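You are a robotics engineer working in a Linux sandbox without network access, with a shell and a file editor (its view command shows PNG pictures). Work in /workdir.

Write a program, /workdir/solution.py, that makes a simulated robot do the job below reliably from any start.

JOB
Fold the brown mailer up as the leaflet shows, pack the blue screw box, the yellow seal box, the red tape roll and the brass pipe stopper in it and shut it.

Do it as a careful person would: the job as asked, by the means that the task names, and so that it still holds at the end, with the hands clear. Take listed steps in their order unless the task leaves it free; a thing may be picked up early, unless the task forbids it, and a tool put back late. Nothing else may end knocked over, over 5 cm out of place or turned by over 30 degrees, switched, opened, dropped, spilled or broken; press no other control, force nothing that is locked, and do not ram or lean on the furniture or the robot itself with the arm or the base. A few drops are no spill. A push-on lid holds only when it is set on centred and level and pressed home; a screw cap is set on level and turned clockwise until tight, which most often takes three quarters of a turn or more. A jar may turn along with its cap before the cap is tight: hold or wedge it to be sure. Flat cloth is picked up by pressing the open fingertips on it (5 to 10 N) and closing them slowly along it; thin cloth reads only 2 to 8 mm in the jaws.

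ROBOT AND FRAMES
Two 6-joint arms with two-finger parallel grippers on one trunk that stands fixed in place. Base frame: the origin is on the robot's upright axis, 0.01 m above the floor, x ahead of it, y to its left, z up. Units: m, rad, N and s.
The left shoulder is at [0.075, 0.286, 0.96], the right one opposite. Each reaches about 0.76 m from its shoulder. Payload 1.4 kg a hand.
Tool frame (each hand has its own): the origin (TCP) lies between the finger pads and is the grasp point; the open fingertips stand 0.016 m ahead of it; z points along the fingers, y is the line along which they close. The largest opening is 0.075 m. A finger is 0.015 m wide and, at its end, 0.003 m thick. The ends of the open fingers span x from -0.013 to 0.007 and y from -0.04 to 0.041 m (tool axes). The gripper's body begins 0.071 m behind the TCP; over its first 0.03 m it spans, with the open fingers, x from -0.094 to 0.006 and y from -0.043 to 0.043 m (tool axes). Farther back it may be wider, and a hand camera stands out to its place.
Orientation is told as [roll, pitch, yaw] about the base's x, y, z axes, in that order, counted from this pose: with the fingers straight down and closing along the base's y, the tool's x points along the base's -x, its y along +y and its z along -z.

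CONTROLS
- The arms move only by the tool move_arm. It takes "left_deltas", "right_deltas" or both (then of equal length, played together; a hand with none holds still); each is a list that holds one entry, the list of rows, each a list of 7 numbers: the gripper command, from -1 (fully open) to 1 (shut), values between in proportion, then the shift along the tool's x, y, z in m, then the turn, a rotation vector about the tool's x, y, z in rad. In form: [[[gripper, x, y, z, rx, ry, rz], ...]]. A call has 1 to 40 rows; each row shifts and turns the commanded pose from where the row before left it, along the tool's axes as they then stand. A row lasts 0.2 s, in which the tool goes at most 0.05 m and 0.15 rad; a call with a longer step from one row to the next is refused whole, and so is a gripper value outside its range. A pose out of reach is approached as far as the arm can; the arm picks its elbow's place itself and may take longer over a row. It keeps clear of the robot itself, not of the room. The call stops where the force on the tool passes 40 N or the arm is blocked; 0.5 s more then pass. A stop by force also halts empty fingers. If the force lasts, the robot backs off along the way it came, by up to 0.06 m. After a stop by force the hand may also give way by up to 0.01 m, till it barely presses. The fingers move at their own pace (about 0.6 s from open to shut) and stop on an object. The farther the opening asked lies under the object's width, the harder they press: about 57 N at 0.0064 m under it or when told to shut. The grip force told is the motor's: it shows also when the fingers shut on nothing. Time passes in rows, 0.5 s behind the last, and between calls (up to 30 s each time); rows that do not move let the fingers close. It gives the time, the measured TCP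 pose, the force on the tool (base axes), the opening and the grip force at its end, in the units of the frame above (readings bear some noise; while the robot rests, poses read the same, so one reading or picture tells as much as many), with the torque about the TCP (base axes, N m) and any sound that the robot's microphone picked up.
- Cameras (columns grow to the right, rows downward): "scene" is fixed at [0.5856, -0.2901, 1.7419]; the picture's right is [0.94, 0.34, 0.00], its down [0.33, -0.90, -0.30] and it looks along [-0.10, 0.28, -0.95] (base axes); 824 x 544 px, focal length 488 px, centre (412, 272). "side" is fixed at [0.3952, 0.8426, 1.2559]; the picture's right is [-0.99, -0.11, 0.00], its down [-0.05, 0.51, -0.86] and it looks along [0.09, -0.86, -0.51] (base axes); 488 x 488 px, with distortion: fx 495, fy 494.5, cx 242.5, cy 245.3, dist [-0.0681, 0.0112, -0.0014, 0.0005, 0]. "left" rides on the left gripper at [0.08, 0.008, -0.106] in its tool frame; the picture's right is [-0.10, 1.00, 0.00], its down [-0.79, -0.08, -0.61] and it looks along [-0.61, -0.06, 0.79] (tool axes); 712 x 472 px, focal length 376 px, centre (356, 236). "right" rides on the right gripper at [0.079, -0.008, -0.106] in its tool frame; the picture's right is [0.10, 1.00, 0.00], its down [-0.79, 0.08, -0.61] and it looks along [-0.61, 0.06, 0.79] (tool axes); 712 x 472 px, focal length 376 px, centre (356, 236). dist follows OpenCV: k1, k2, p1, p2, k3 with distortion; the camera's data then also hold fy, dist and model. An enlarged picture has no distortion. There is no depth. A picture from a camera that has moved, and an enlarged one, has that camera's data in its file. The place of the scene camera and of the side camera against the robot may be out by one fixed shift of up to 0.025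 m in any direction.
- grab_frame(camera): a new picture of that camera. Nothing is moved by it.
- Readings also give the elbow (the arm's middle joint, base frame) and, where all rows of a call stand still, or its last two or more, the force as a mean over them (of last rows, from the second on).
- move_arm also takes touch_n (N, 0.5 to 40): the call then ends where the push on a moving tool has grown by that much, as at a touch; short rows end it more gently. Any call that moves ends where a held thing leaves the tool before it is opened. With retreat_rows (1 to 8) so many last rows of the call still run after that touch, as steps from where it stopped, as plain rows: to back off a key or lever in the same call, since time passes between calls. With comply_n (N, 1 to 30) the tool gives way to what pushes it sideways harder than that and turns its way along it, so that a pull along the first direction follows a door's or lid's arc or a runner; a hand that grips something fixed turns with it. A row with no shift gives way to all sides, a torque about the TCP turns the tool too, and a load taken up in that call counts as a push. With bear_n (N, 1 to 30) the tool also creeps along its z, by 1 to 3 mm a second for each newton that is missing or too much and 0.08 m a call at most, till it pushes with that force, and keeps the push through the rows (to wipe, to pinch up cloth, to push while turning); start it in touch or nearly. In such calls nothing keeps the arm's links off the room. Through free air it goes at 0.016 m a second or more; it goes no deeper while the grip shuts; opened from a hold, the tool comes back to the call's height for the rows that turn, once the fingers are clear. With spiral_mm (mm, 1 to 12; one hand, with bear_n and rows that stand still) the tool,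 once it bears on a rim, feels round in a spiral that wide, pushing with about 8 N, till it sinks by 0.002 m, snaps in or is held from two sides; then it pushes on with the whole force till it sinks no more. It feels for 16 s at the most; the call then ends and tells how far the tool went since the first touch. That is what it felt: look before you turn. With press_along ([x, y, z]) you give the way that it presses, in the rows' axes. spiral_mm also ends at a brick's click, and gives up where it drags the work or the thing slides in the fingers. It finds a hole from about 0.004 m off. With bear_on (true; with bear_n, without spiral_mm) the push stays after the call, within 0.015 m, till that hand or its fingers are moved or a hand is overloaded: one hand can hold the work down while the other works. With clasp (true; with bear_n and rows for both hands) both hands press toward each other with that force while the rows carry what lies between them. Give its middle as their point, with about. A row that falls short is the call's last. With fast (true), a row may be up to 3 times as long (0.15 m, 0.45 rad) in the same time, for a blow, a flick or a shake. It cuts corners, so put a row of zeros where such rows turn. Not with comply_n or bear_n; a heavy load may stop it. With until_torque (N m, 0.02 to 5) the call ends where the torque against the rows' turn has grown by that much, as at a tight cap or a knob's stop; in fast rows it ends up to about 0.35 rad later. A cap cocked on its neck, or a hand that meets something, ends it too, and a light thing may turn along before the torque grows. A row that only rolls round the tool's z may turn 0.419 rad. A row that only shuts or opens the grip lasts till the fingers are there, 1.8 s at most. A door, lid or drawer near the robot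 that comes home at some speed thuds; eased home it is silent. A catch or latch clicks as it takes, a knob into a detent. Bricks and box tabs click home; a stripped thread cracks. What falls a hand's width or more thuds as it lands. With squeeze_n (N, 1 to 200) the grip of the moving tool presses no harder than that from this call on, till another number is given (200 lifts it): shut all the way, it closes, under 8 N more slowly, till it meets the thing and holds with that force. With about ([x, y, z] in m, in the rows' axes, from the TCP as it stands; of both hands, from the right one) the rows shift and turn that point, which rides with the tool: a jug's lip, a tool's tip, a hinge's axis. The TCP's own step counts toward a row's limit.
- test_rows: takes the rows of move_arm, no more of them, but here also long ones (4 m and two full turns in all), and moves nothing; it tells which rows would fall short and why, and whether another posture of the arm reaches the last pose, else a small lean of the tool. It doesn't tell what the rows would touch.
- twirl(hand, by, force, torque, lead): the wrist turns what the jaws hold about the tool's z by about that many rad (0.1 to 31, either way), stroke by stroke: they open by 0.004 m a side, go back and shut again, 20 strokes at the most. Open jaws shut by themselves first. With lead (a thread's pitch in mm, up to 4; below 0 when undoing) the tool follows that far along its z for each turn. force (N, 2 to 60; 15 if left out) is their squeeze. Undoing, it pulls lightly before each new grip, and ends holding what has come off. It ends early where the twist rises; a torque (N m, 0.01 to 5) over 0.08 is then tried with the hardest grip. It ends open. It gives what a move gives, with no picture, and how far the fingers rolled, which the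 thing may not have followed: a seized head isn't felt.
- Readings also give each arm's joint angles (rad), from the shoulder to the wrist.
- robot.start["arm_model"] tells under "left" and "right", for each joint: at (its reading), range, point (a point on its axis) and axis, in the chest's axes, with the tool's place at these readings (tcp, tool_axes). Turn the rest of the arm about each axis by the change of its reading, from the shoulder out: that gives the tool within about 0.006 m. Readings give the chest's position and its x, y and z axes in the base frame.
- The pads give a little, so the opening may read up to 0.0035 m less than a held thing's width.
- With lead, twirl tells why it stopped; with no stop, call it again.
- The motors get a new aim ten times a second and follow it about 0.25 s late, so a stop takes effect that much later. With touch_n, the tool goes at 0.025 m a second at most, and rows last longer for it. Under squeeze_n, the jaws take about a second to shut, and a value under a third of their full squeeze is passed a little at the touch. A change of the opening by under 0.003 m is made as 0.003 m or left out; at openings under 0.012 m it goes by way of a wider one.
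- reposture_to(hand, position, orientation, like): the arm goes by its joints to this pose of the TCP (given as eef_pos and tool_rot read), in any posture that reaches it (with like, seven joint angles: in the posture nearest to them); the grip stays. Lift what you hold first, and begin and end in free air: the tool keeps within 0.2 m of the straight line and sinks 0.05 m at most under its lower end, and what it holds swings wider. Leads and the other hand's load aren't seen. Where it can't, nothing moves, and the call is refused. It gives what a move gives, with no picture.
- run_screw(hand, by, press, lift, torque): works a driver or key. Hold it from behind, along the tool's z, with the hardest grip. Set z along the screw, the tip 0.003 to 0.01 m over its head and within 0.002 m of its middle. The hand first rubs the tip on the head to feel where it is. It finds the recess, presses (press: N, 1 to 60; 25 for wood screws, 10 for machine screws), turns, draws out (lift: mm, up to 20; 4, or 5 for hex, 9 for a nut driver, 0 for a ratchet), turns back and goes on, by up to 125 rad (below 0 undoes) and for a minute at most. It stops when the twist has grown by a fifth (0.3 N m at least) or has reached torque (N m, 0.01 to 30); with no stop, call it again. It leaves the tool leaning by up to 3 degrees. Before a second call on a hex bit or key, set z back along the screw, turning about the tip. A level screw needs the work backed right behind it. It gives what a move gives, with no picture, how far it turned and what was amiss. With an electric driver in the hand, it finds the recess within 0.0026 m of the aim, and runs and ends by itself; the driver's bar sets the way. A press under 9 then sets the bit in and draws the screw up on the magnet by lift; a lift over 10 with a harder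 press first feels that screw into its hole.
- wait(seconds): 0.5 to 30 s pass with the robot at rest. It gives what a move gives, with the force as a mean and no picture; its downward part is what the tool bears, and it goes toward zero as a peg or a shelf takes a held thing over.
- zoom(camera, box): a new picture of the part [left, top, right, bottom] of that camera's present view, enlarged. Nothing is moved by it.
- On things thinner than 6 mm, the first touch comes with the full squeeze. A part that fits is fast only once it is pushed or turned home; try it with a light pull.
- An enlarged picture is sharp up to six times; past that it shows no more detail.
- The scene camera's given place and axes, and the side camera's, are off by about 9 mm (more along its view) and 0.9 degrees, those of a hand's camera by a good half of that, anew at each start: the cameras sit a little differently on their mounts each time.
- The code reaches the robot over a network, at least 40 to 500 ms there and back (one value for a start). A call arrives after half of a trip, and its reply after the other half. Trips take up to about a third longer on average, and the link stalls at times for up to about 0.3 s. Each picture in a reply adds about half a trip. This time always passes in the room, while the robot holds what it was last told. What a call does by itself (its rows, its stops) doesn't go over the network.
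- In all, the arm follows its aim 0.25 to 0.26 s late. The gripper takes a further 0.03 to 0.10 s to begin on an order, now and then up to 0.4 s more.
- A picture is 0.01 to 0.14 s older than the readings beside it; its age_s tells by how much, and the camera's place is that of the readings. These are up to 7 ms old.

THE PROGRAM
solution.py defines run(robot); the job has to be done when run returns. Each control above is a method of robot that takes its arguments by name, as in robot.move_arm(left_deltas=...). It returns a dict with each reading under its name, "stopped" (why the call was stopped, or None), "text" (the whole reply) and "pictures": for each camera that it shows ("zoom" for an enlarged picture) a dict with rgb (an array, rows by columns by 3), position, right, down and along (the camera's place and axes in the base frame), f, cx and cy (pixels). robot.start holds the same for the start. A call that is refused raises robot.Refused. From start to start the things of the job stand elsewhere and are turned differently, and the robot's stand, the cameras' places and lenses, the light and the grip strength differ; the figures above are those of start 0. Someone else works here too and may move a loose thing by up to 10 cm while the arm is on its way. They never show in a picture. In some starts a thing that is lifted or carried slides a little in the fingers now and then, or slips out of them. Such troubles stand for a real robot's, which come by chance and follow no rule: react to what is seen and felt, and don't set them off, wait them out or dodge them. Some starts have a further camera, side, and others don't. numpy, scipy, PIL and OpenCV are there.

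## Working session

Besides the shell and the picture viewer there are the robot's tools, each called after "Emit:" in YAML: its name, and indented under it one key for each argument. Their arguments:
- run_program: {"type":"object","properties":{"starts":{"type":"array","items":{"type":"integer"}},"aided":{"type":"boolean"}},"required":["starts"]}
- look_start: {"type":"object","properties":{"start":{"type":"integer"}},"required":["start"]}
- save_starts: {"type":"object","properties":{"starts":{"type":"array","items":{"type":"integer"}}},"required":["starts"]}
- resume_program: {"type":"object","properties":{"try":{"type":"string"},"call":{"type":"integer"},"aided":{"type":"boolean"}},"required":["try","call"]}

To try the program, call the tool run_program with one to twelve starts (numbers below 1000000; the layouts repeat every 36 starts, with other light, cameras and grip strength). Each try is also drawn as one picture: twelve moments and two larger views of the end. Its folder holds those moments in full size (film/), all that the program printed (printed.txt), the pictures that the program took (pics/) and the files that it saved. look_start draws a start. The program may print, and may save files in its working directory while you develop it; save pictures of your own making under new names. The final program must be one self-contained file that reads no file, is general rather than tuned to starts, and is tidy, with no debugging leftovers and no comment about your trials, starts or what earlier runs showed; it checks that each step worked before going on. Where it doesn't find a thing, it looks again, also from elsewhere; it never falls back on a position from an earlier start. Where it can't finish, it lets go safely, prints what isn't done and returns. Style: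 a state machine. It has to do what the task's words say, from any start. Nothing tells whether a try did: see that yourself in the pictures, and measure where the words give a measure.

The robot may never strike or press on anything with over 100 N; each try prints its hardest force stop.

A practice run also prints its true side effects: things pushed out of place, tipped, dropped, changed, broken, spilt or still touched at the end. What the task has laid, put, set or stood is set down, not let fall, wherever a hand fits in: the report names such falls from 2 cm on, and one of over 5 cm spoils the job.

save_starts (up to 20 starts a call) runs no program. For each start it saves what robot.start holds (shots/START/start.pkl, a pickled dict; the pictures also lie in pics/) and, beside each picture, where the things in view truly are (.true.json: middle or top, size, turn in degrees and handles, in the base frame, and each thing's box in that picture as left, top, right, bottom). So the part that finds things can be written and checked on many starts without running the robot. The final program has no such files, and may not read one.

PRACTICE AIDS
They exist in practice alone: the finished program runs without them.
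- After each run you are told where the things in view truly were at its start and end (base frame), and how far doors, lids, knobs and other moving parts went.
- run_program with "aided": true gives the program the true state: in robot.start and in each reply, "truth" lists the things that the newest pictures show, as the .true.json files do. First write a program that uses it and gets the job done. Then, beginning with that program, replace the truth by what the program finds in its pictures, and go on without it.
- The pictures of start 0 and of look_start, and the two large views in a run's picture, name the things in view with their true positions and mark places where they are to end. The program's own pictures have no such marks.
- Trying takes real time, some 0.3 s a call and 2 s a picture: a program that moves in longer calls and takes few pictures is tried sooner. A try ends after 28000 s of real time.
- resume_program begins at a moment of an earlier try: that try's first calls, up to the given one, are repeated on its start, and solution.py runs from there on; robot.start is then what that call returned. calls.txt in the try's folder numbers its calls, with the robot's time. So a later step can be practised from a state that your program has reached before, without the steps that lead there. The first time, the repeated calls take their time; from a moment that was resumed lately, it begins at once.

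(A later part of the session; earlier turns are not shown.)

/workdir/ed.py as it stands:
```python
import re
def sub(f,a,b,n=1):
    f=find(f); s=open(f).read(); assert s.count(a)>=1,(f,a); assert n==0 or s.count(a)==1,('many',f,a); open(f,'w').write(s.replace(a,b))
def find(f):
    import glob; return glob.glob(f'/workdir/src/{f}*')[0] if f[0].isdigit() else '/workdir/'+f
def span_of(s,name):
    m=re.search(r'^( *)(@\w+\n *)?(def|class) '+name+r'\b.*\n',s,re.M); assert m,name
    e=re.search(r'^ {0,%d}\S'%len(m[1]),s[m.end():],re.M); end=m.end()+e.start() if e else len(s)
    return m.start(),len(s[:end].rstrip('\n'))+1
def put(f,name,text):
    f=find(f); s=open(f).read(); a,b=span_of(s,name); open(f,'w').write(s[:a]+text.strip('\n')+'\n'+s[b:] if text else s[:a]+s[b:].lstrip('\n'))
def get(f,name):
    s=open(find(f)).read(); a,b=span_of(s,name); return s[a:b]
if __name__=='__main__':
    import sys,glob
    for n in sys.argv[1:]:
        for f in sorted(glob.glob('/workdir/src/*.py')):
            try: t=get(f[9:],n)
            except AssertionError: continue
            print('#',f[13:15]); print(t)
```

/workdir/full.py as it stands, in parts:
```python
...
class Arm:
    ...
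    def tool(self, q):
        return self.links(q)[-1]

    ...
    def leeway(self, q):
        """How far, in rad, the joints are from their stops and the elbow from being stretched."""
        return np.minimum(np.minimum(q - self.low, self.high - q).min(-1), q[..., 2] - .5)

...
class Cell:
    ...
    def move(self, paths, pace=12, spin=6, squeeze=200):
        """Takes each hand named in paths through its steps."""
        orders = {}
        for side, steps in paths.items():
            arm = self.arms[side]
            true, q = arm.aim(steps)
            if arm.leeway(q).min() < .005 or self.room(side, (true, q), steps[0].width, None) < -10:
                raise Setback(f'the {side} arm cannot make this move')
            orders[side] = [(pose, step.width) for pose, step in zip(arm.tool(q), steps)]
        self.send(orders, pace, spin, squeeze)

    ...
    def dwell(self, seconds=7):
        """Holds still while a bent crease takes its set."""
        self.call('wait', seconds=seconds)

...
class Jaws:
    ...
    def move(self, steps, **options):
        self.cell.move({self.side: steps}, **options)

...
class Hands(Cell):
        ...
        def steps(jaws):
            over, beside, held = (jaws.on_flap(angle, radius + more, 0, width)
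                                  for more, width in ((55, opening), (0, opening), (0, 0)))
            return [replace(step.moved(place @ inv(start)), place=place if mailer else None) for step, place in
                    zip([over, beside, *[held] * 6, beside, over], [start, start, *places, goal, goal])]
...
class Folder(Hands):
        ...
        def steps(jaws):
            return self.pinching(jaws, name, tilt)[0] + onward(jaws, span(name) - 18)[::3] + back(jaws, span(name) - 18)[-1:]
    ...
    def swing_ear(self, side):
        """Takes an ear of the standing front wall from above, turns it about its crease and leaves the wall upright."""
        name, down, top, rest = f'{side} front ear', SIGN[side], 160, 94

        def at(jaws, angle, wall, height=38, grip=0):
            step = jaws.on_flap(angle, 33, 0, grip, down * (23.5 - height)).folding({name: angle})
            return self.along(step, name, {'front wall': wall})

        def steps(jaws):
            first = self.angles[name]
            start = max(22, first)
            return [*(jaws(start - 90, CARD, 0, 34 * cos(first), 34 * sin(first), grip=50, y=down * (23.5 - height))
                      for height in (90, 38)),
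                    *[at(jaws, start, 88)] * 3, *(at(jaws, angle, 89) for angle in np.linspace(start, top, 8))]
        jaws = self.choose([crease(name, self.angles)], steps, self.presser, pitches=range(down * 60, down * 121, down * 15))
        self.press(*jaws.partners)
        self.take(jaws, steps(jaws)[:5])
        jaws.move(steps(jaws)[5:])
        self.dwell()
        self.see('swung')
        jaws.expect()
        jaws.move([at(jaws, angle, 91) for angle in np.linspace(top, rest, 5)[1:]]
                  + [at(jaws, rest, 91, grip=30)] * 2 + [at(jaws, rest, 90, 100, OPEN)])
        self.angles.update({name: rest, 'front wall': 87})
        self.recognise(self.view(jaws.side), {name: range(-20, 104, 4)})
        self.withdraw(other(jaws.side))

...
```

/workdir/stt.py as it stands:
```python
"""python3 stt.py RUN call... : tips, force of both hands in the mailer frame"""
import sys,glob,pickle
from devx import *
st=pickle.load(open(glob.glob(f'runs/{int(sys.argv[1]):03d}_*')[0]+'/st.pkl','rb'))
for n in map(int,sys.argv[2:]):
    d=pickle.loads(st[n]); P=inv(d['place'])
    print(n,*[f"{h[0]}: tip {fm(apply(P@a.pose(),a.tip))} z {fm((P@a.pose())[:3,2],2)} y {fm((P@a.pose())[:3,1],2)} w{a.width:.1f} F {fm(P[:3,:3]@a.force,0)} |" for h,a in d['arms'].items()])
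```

Emit:
resume_program:
  try: "078_start20"
  call: 234
  aided: true

```text
start 20: the program ran to its end; ended at 839 s after 28 calls; force stops 0; side effects: order box right front ear is still touched; order box left side is still touched; picture: runs/079_start20/film.png
truly, at the start (base frame, m): brown mailer middle [0.323, 0.13, 0.76], turned -52.0 degrees; blue screw box middle [0.643, -0.18, 0.771], turned -55.0 degrees; brown mailer inside top [0.327, 0.133, 0.762], turned -52.0 degrees; yellow seal box middle [0.66, -0.098, 0.771], turned -55.0 degrees; red tape roll middle [0.554, -0.158, 0.771], turned -59.0 degrees; brass pipe stopper middle [0.585, -0.226, 0.773], turned -59.0 degrees; brown mailer front wall middle [0.254, 0.075, 0.76], turned to 0.0 degrees (shut 90.0, open 0.0); brown mailer right front ear middle [0.326, -0.014, 0.76], turned to -0.0 degrees (shut 90.0, open 0.0); brown mailer left front ear middle [0.183, 0.166, 0.76], turned to -0.0 degrees (shut 90.0, open 0.0); brown mailer right outer wall middle [0.401, 0.031, 0.76], turned to -0.0 degrees (shut 90.0, open 0.0); brown mailer right wall top middle [0.424, 0.003, 0.76], turned to 0.0 degrees (shut 90.0, open 0.0); brown mailer left outer wall middle [0.245, 0.229, 0.76], turned to -0.0 degrees (shut 90.0, open 0.0); brown mailer back wall middle [0.393, 0.185, 0.76], turned to -0.0 degrees (shut 90.0, open 0.0); brown mailer right inner wall middle [0.445, -0.025, 0.76], turned to 0.0 degrees (shut 90.0, open 0.0); brown mailer right back ear middle [0.463, 0.094, 0.76], turned to 0.0 degrees (shut 90.0, open 0.0); brown mailer left wall top middle [0.223, 0.257, 0.76], turned to 0.0 degrees (shut 90.0, open 0.0)
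truly, at the end (base frame, m): brown mailer middle [0.427, 0.109, 0.76], turned -82.0 degrees; blue screw box middle [0.643, -0.18, 0.771], turned -55.0 degrees; brown mailer inside top [0.431, 0.109, 0.762], turned -82.0 degrees; yellow seal box middle [0.66, -0.098, 0.771], turned -55.0 degrees; red tape roll middle [0.554, -0.158, 0.771], turned -59.0 degrees; brass pipe stopper middle [0.585, -0.226, 0.773], turned -59.0 degrees; brown mailer left outer wall middle [0.409, 0.233, 0.76], turned to -0.0 degrees (shut 90.0, open 0.0); brown mailer left wall top middle [0.404, 0.269, 0.76], turned to 0.3 degrees (shut 90.0, open 0.0); brown mailer right front ear middle [0.389, 0.036, 0.792], turned to 159.7 degrees (shut 90.0, open 0.0); brown mailer left inner wall middle [0.399, 0.302, 0.771], turned to 18.2 degrees (shut 90.0, open 0.0); brown mailer front wall middle [0.37, 0.1, 0.793], turned to 88.1 degrees (shut 90.0, open 0.0); brown mailer left front ear middle [0.382, 0.191, 0.792], turned to 94.4 degrees (shut 90.0, open 0.0); brown mailer left back ear middle [0.479, 0.208, 0.799], turned to 88.7 degrees (shut 90.0, open 0.0); brown mailer right outer wall middle [0.446, -0.016, 0.76], turned to -0.0 degrees (shut 90.0, open 0.0); brown mailer right back ear middle [0.505, 0.034, 0.799], turned to 99.7 degrees (shut 90.0, open 0.0); brown mailer right wall top middle [0.451, -0.051, 0.76], turned to 0.3 degrees (shut 90.0, open 0.0)
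truly, parts that move: brown mailer front wall turns from 90 (shut) to 0 (open) degrees: 0 at the start, 0 to 88.4 on the way, 88.1 at the end; brown mailer right front ear turns from 90 (shut) to 0 (open) degrees: -0 at the start, -10.1 to 159.7 on the way, 159.7 at the end; brown mailer left front ear turns from 90 (shut) to 0 (open) degrees: -0 at the start, -10.1 to 159.2 on the way, 94.4 at the end; brown mailer right outer wall turns from 90 (shut) to 0 (open) degrees: -0 at the start, -0 to 0.5 on the way, -0 at the end; brown mailer right wall top turns from 90 (shut) to 0 (open) degrees: 0 at the start, 0 to 0.3 on the way, 0.3 at the end; brown mailer left outer wall turns from 90 (shut) to 0 (open) degrees: -0 at the start, -0 to 0.3 on the way, -0 at the end; brown mailer back wall turns from 90 (shut) to 0 (open) degrees: -0 at the start, -0 to 86.8 on the way, 37.4 at the end; brown mailer right inner wall turns from 90 (shut) to 0 (open) degrees: 0 at the start, 0 to 23.3 on the way, 23.2 at the end
Setback in turn_front_ears: the right arm cannot make this move
```

```bash
cd /workdir && ./lg 130
```

```text
#### 079_start20
== 234 turn_front_ears
bring 422 98 -84 -> 425 100 -84 1.00
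V0 c235 0.85/566 d -0 0 -0 -0 | fw86 lfe-10 liw18
choose left 1 -90 -90 -58 23 ease 0.18 | -1 40 125 5
S1 c245 swung lfe159 rbe100 rfe-10 riw23 @-10 6 -0 y2 t0
V2 c247 0.78/343 d -0 0 -2 0 lfe=95/18 | fw87 lfe94 rbe100 rfe-10 riw23
V3 c252 0.85/570 d 0 -1 2 0 | fw87 lfe94 liw18
choose right -1 90 90 -58 23 ease 0.15 | 1 -40 -125 5
S4 c261 swung fw88 lfe94 liw18 rbe100 rfe160 @-10 7 -1 y1 t0
  lee 0.08 0.01 0.08 0.23 0.23 0.23 -0.00 room 64.1 q 40 64 29 83 87 26
!! 261 the right arm cannot make this move
   at turn_front_ears swing_ear _told move move move
S5 c262 failed fw88 lfe94 liw18 rbe100 rfe160 @-10 7 -1 y1 t0
```

```bash
cd /workdir && python3 - <<'E'
from ed import *
sub('50',"arm.leeway(q).min() < .005 or","arm.leeway(q).min() < -.12 or")
sub('50',"""            orders[side] = [(pose, step.width) for pose, step in zip(arm.tool(q), steps)]""",
"""            poses = arm.tool(np.clip(q, arm.low + .005, arm.high - .005))
            orders[side] = [(pose, step.width) for pose, step in zip(poses, steps)]""")
sub('70','''*(at(jaws, angle, 89) for angle in np.linspace(start, top, 8))]''','''*(at(jaws, angle, 89) for angle in np.linspace(start, top, 8)),
                    *(at(jaws, angle, 90.5) for angle in np.linspace(top, rest, 5)[1:]),
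                    *[at(jaws, rest, 90.5, grip=30)] * 2, at(jaws, rest, 86, 90, OPEN)]''')
sub('70',"jaws.move(steps(jaws)[5:])\n        self.dwell()\n        self.see('swung')","jaws.move(steps(jaws)[5:13])\n        self.dwell()\n        self.see('swung')")
sub('70','''        jaws.move([at(jaws, angle, 91) for angle in np.linspace(top, rest, 5)[1:]]
                  + [at(jaws, rest, 91, grip=30)] * 2 + [at(jaws, rest, 90, 100, OPEN)])
''','''        jaws.move(steps(jaws)[13:])
''')
sub('70',"pitches=range(down * 60, down * 121, down * 15))","pitches=down * np.arange(60, 121, 10))")
E
./rs 79 252 turn_front_ears 1
```

```text
(no output)
```

Emit:
resume_program:
  try: "079_start20"
  call: 252
  aided: true

```text
start 20: the program ran to its end; ended at 1030 s after 96 calls; force stops 0; side effects: order box right side is still touched; order box right inner is still touched; order box left side is still touched; order box left inner is still touched; order box left roll is still touched; picture: runs/080_start20/film.png
truly, at the start (base frame, m): brown mailer middle [0.323, 0.13, 0.76], turned -52.0 degrees; blue screw box middle [0.643, -0.18, 0.771], turned -55.0 degrees; brown mailer inside top [0.327, 0.133, 0.762], turned -52.0 degrees; yellow seal box middle [0.66, -0.098, 0.771], turned -55.0 degrees; red tape roll middle [0.554, -0.158, 0.771], turned -59.0 degrees; brass pipe stopper middle [0.585, -0.226, 0.773], turned -59.0 degrees; brown mailer front wall middle [0.254, 0.075, 0.76], turned to 0.0 degrees (shut 90.0, open 0.0); brown mailer right front ear middle [0.326, -0.014, 0.76], turned to -0.0 degrees (shut 90.0, open 0.0); brown mailer left front ear middle [0.183, 0.166, 0.76], turned to -0.0 degrees (shut 90.0, open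 0.0); brown mailer right outer wall middle [0.401, 0.031, 0.76], turned to -0.0 degrees (shut 90.0, open 0.0); brown mailer right wall top middle [0.424, 0.003, 0.76], turned to 0.0 degrees (shut 90.0, open 0.0); brown mailer left outer wall middle [0.245, 0.229, 0.76], turned to -0.0 degrees (shut 90.0, open 0.0); brown mailer back wall middle [0.393, 0.185, 0.76], turned to -0.0 degrees (shut 90.0, open 0.0); brown mailer right inner wall middle [0.445, -0.025, 0.76], turned to 0.0 degrees (shut 90.0, open 0.0); brown mailer right back ear middle [0.463, 0.094, 0.76], turned to 0.0 degrees (shut 90.0, open 0.0); brown mailer left wall top middle [0.223, 0.257, 0.76], turned to 0.0 degrees (shut 90.0, open 0.0)
truly, at the end (base frame, m): brown mailer middle [0.433, 0.109, 0.761], turned -78.0 degrees; blue screw box middle [0.643, -0.18, 0.771], turned -55.0 degrees; brown mailer inside top [0.436, 0.11, 0.762], turned -78.0 degrees; yellow seal box middle [0.66, -0.098, 0.771], turned -55.0 degrees; red tape roll middle [0.554, -0.158, 0.771], turned -59.0 degrees; brass pipe stopper middle [0.585, -0.226, 0.773], turned -59.0 degrees; brown mailer left outer wall middle [0.413, 0.2, 0.793], turned to 90.0 degrees (shut 90.0, open 0.0); brown mailer left inner wall middle [0.414, 0.194, 0.795], turned to 104.6 degrees (shut 90.0, open 0.0); brown mailer right wall top middle [0.451, 0.021, 0.826], turned to 90.5 degrees (shut 90.0, open 0.0); brown mailer right inner wall middle [0.45, 0.024, 0.794], turned to 90.0 degrees (shut 90.0, open 0.0); brown mailer right outer wall middle [0.452, 0.017, 0.793], turned to 89.6 degrees (shut 90.0, open 0.0); brown mailer left back ear middle [0.445, 0.204, 0.792], turned to 89.5 degrees (shut 90.0, open 0.0); brown mailer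 right front ear middle [0.419, 0.014, 0.792], turned to 89.5 degrees (shut 90.0, open 0.0); brown mailer left front ear middle [0.382, 0.19, 0.792], turned to 89.5 degrees (shut 90.0, open 0.0); brown mailer left wall top middle [0.413, 0.197, 0.827], turned to 75.7 degrees (shut 90.0, open 0.0); brown mailer right back ear middle [0.482, 0.027, 0.792], turned to 89.5 degrees (shut 90.0, open 0.0)
truly, parts that move: brown mailer front wall turns from 90 (shut) to 0 (open) degrees: 0 at the start, 0 to 88.4 on the way, 88.3 at the end; brown mailer right front ear turns from 90 (shut) to 0 (open) degrees: -0 at the start, -10.1 to 159.4 on the way, 89.5 at the end; brown mailer left front ear turns from 90 (shut) to 0 (open) degrees: -0 at the start, -10.1 to 159.2 on the way, 89.5 at the end; brown mailer right outer wall turns from 90 (shut) to 0 (open) degrees: -0 at the start, -0 to 90.5 on the way, 89.6 at the end; brown mailer right wall top turns from 90 (shut) to 0 (open) degrees: 0 at the start, -3.1 to 91.6 on the way, 90.5 at the end; brown mailer left outer wall turns from 90 (shut) to 0 (open) degrees: -0 at the start, -0 to 90.4 on the way, 90 at the end; brown mailer back wall turns from 90 (shut) to 0 (open) degrees: -0 at the start, -0 to 89.8 on the way, 89.2 at the end; brown mailer right inner wall turns from 90 (shut) to 0 (open) degrees: 0 at the start, 0 to 130.7 on the way, 90 at the end
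Setback in lock_left_wall: the tabs did not click home
```

```bash
cd /workdir && ./lg 130
```

```text
#### 080_start20
== 252 turn_front_ears
bring 421 98 -83 -> 425 100 -84 1.00
V0 c253 0.86/577 d 0 0 -0 0 | fw87 lfe94 liw18
choose right -1 100 90 -58 23 ease 0.29 | 1 -40 -125 5
S1 c262 swung fw88 lfe94 liw18 rbe100 rfe159 @-10 7 -0 y1 t0
V2 c264 0.70/343 d 0 -0 -3 0 rfe=94/12 | fw87 lfe94 liw18 rbe100 rfe94
V3 c268 0.88/588 d -0 0 3 -0 fw=85/69 | fw87 lfe94 liw18
== 268 lock_right_wall
V4 c269 0.88/587 d 0 -0 -0 -0 bw=37/28 | fw87 lfe94 liw18
choose left -1 -43 -90 80 0 ease 0.26 | -1 45 93 30 | -1 30 165 0
V5 c273 0.77/323 d -2 2 -0 1 bw=90/2 | fw87 lbe88 lfe94 liw18 rbe100
S6 c280 raised lfe95 riw10 row82 rwt-3 @-9 6 2 y2 t1
S7 c286 roll lfe94 rbe100 rfe94 riw49 rwt12 @-10 5 0 y2 t0
S8 c289 roll lbe88 lfe94 rbe97 rfe95 riw131 rwt10 @-11 5 -1 y2 t0
S9 c292 roll lbe88 lfe94 riw124 rwt50 @-11 5 -1 y2 t0
S10 c295 land [ -6.3 -63.5  68. ] lbe88 lfe94 riw121 rwt56 @-11 5 -1 y2 t0
  c296 STOP stopped in row 1 (right hand): the held thing left the tool; the commanded pose is now the measured one
  c297 STOP stopped in row 5 (right hand): the held thing left the tool; the commanded pose is now the measured one
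  c298 heard click, click
S11 c300 press [ -9.8 -62.6  64.5] lfe95 @-12 5 -1 y3 t0
== 304 lock_left_wall
V12 c307 0.83/460 d 4 -3 -1 1 | fw88 lfe94 liw18
choose right -1 39 93 10 0 ease 0.22 | 1 -45 -93 30 | 1 -25 -165 0
S13 c316 raised liw12 low80 lwt-2 @-11 10 1 y2 t0
S14 c322 roll lfe94 liw56 lwt14 @-11 10 0 y2 t0
S15 c325 roll liw140 lwt10 @-10 10 0 y2 t0
  c326 STOP stopped in row 7 (left hand): the held thing left the tool; the commanded pose is now the measured one
S16 c329 roll liw122 lwt54 @-11 10 0 y3 t0
  c330 STOP stopped in row 6 (left hand): the held thing left the tool; the commanded pose is now the measured one
S17 c333 land [-2.6 68.  73.3] liw120 lwt59 @-11 12 0 y3 t0
S18 c336 press [-2.9 71.2 69.6] liw109 lwt70 @-11 11 0 y3 t0
S19 c339 press [-3.4 71.3 68.5] liw109 lwt69 @-11 11 0 y3 t0
S20 c342 press [-2.5 71.3 68.2] liw108 lwt69 @-11 11 0 y3 t0
  c343 STOP stopped in row 12 (left hand): the held thing left the tool; the commanded pose is now the measured one
S21 c346 press [-2.4 69.8 67.9] liw105 lwt76 @-11 14 1 y3 t0
!! 346 the tabs did not click home
   at lock_left_wall lock_wall roll
S22 c348 failed liw105 lwt76 @-11 14 1 y3 t0
```

```bash
cd /workdir && python3 stt.py 80 293 296 297 298 | sed 's/l: .*| r:/r:/; s/z .* w/w/';  python3 stt.py 80 327 331 334 337 340 343 344 | sed 's/| r:.*F/| rF/; s/ z [^y]*y / y /'
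```

```text
293 r: tip 86.4 29.0 15.6 w10.8 F -2 2 4 |
296 r: tip 88.3 31.8 16.8 w10.6 F 1 -0 2 |
297 r: tip 87.8 30.8 16.4 w10.1 F 0 0 0 |
298 r: tip 82.4 30.5 12.8 w9.5 F -1 2 26 |
327 l: tip -89.2 22.4 20.7 y -1.00 0.02 -0.05 w11.1 F -3 0 1 | rF -1 -1 19 |
331 l: tip -91.5 25.7 20.9 y -1.00 -0.01 0.00 w8.3 F -2 -8 24 | rF -1 2 17 |
334 l: tip -90.0 21.2 15.7 y -1.00 -0.00 -0.01 w10.2 F 0 4 25 | rF -1 1 18 |
337 l: tip -89.3 21.1 14.5 y -1.00 0.00 -0.01 w11.1 F 1 6 24 | rF -1 1 17 |
340 l: tip -89.8 20.8 13.9 y -1.00 0.00 -0.01 w11.1 F 1 3 27 | rF -0 1 17 |
343 l: tip -90.4 24.4 16.1 y -1.00 0.00 -0.01 w8.5 F -1 -1 13 | rF 1 -1 1 |
344 l: tip -90.2 23.0 14.4 y -1.00 0.00 -0.01 w8.5 F 1 8 29 | rF -1 4 14 |
```

```bash
cd /workdir && ls && wc -l src/*.py
```

```text
__pycache__
bodyfit.py
build.py
cal33.pkl
calfit.py
crop.py
dbg.py
dev.py
devx.py
dry.py
ed.py
feas.py
flex.pkl
flexfit.py
full.py
fz.py
gfit.py
gfit2.py
guard.pkl
guard0.pkl
kin.py
lg
lib.py
maps.py
maps2.py
model.py
mont.py
old_lid.txt
ops.py
pic.py
pics
plan36.py
pnp.py
pnp5.pkl
prim.py
rect.py
rooms.pkl
rs
runs
search.py
shots
solution.py
src
src_v7
st.py
start0
stt.py
t_lid.py
t_room.py
t_things.py
t_vis.py
tab.py
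tab2.py
tips.py
top.py
top2.py
v.py
   119 src/10_geometry.py
   144 src/20_arm.py
   141 src/30_mailer.py
    60 src/35_things.py
   285 src/40_vision.py
   289 src/50_cell.py
   344 src/60_hands.py
   337 src/70_folding.py
   139 src/80_packing.py
   171 src/90_job.py
  2029 total
```

```bash
cd /workdir && grep -n "^def \|^class \|    def " src/*.py | awk -F: '{print $1":"$3}' | sed 's/src\///; s/    def //; s/(.*//' | awk -F: '{a[$1]=a[$1]" "$2} END{for(k in a) print k, a[k]}' | sort
```

```text
10_geometry.py  def sin def cos def dot def cross def norm def unit def turn def shift def level def heading def axes def from_vector def to_vector def apply def between def box_distance def fence def outside class Setback
20_arm.py  class Step moved back folding def rod def carried class Arm __init__ note     reading links tool joints leeway torques sag pose aim balls
30_mailer.py  class Panel def mirrored def cut_panels whole def draw_plan def panel_at def sample_edges def panel_frames def first_hit def card_distance def family def span def crease def rest_after def moment
35_things.py  def rounded class Kind skin class Lying moved outline beside distance
40_vision.py  def camera_pose def disc class View __init__ project rays on_plane sample coloured hide_balls hide_hand def find_apex def find_camera_place class Rims __init__ search     profile def find_mailer def find_angle class Fit def fit_mailer state     misses     loss def fit_thing shown gaps def find_patches def find_thing def find_leaflet
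50_cell.py  def other class Cell __init__ call send move sweep room clutter clearance ease travel     free     raised park dwell view overhead match views recognise locate inside floor     height search     views gauge calibrate     misses
60_hands.py  class Jaws frame arm __call__ on_flap sweeping palming palm move tip tilt force expect land def free_places def grips class Hands options within_reach choose     plan pressing presser press take withdraw release along survey     from_above     taken map_table feel_tips rims bring     gap slide     dragging towing     steps draw tow
70_folding.py  class Folder lift pinching     closing pinch bend     pushing     onward     back     steps swing_ear     at     steps by_ear over_ear raise_back     steps crease_back     after hold_back raised raising rolling     folded side_hands raise_side roll hold_wall     steps fold_wing     steps     holding     partner free_wing tucking lowering     at lid_hands shut_lid
80_packing.py  class Packer extent taking setting picker with_tray_at tray_hand draw_tray fetch_tray     gap     near     rate pack spot
90_job.py  class Job find_blank centre_blank calibrate_arms stand lift_edges stand_back_ears stand_front_wall crease_back_wall turn_front_ears lock_wall lock_right_wall lock_left_wall bring_tray pack_goods return_tray fold_right_wing shut_box let_go work def run
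```

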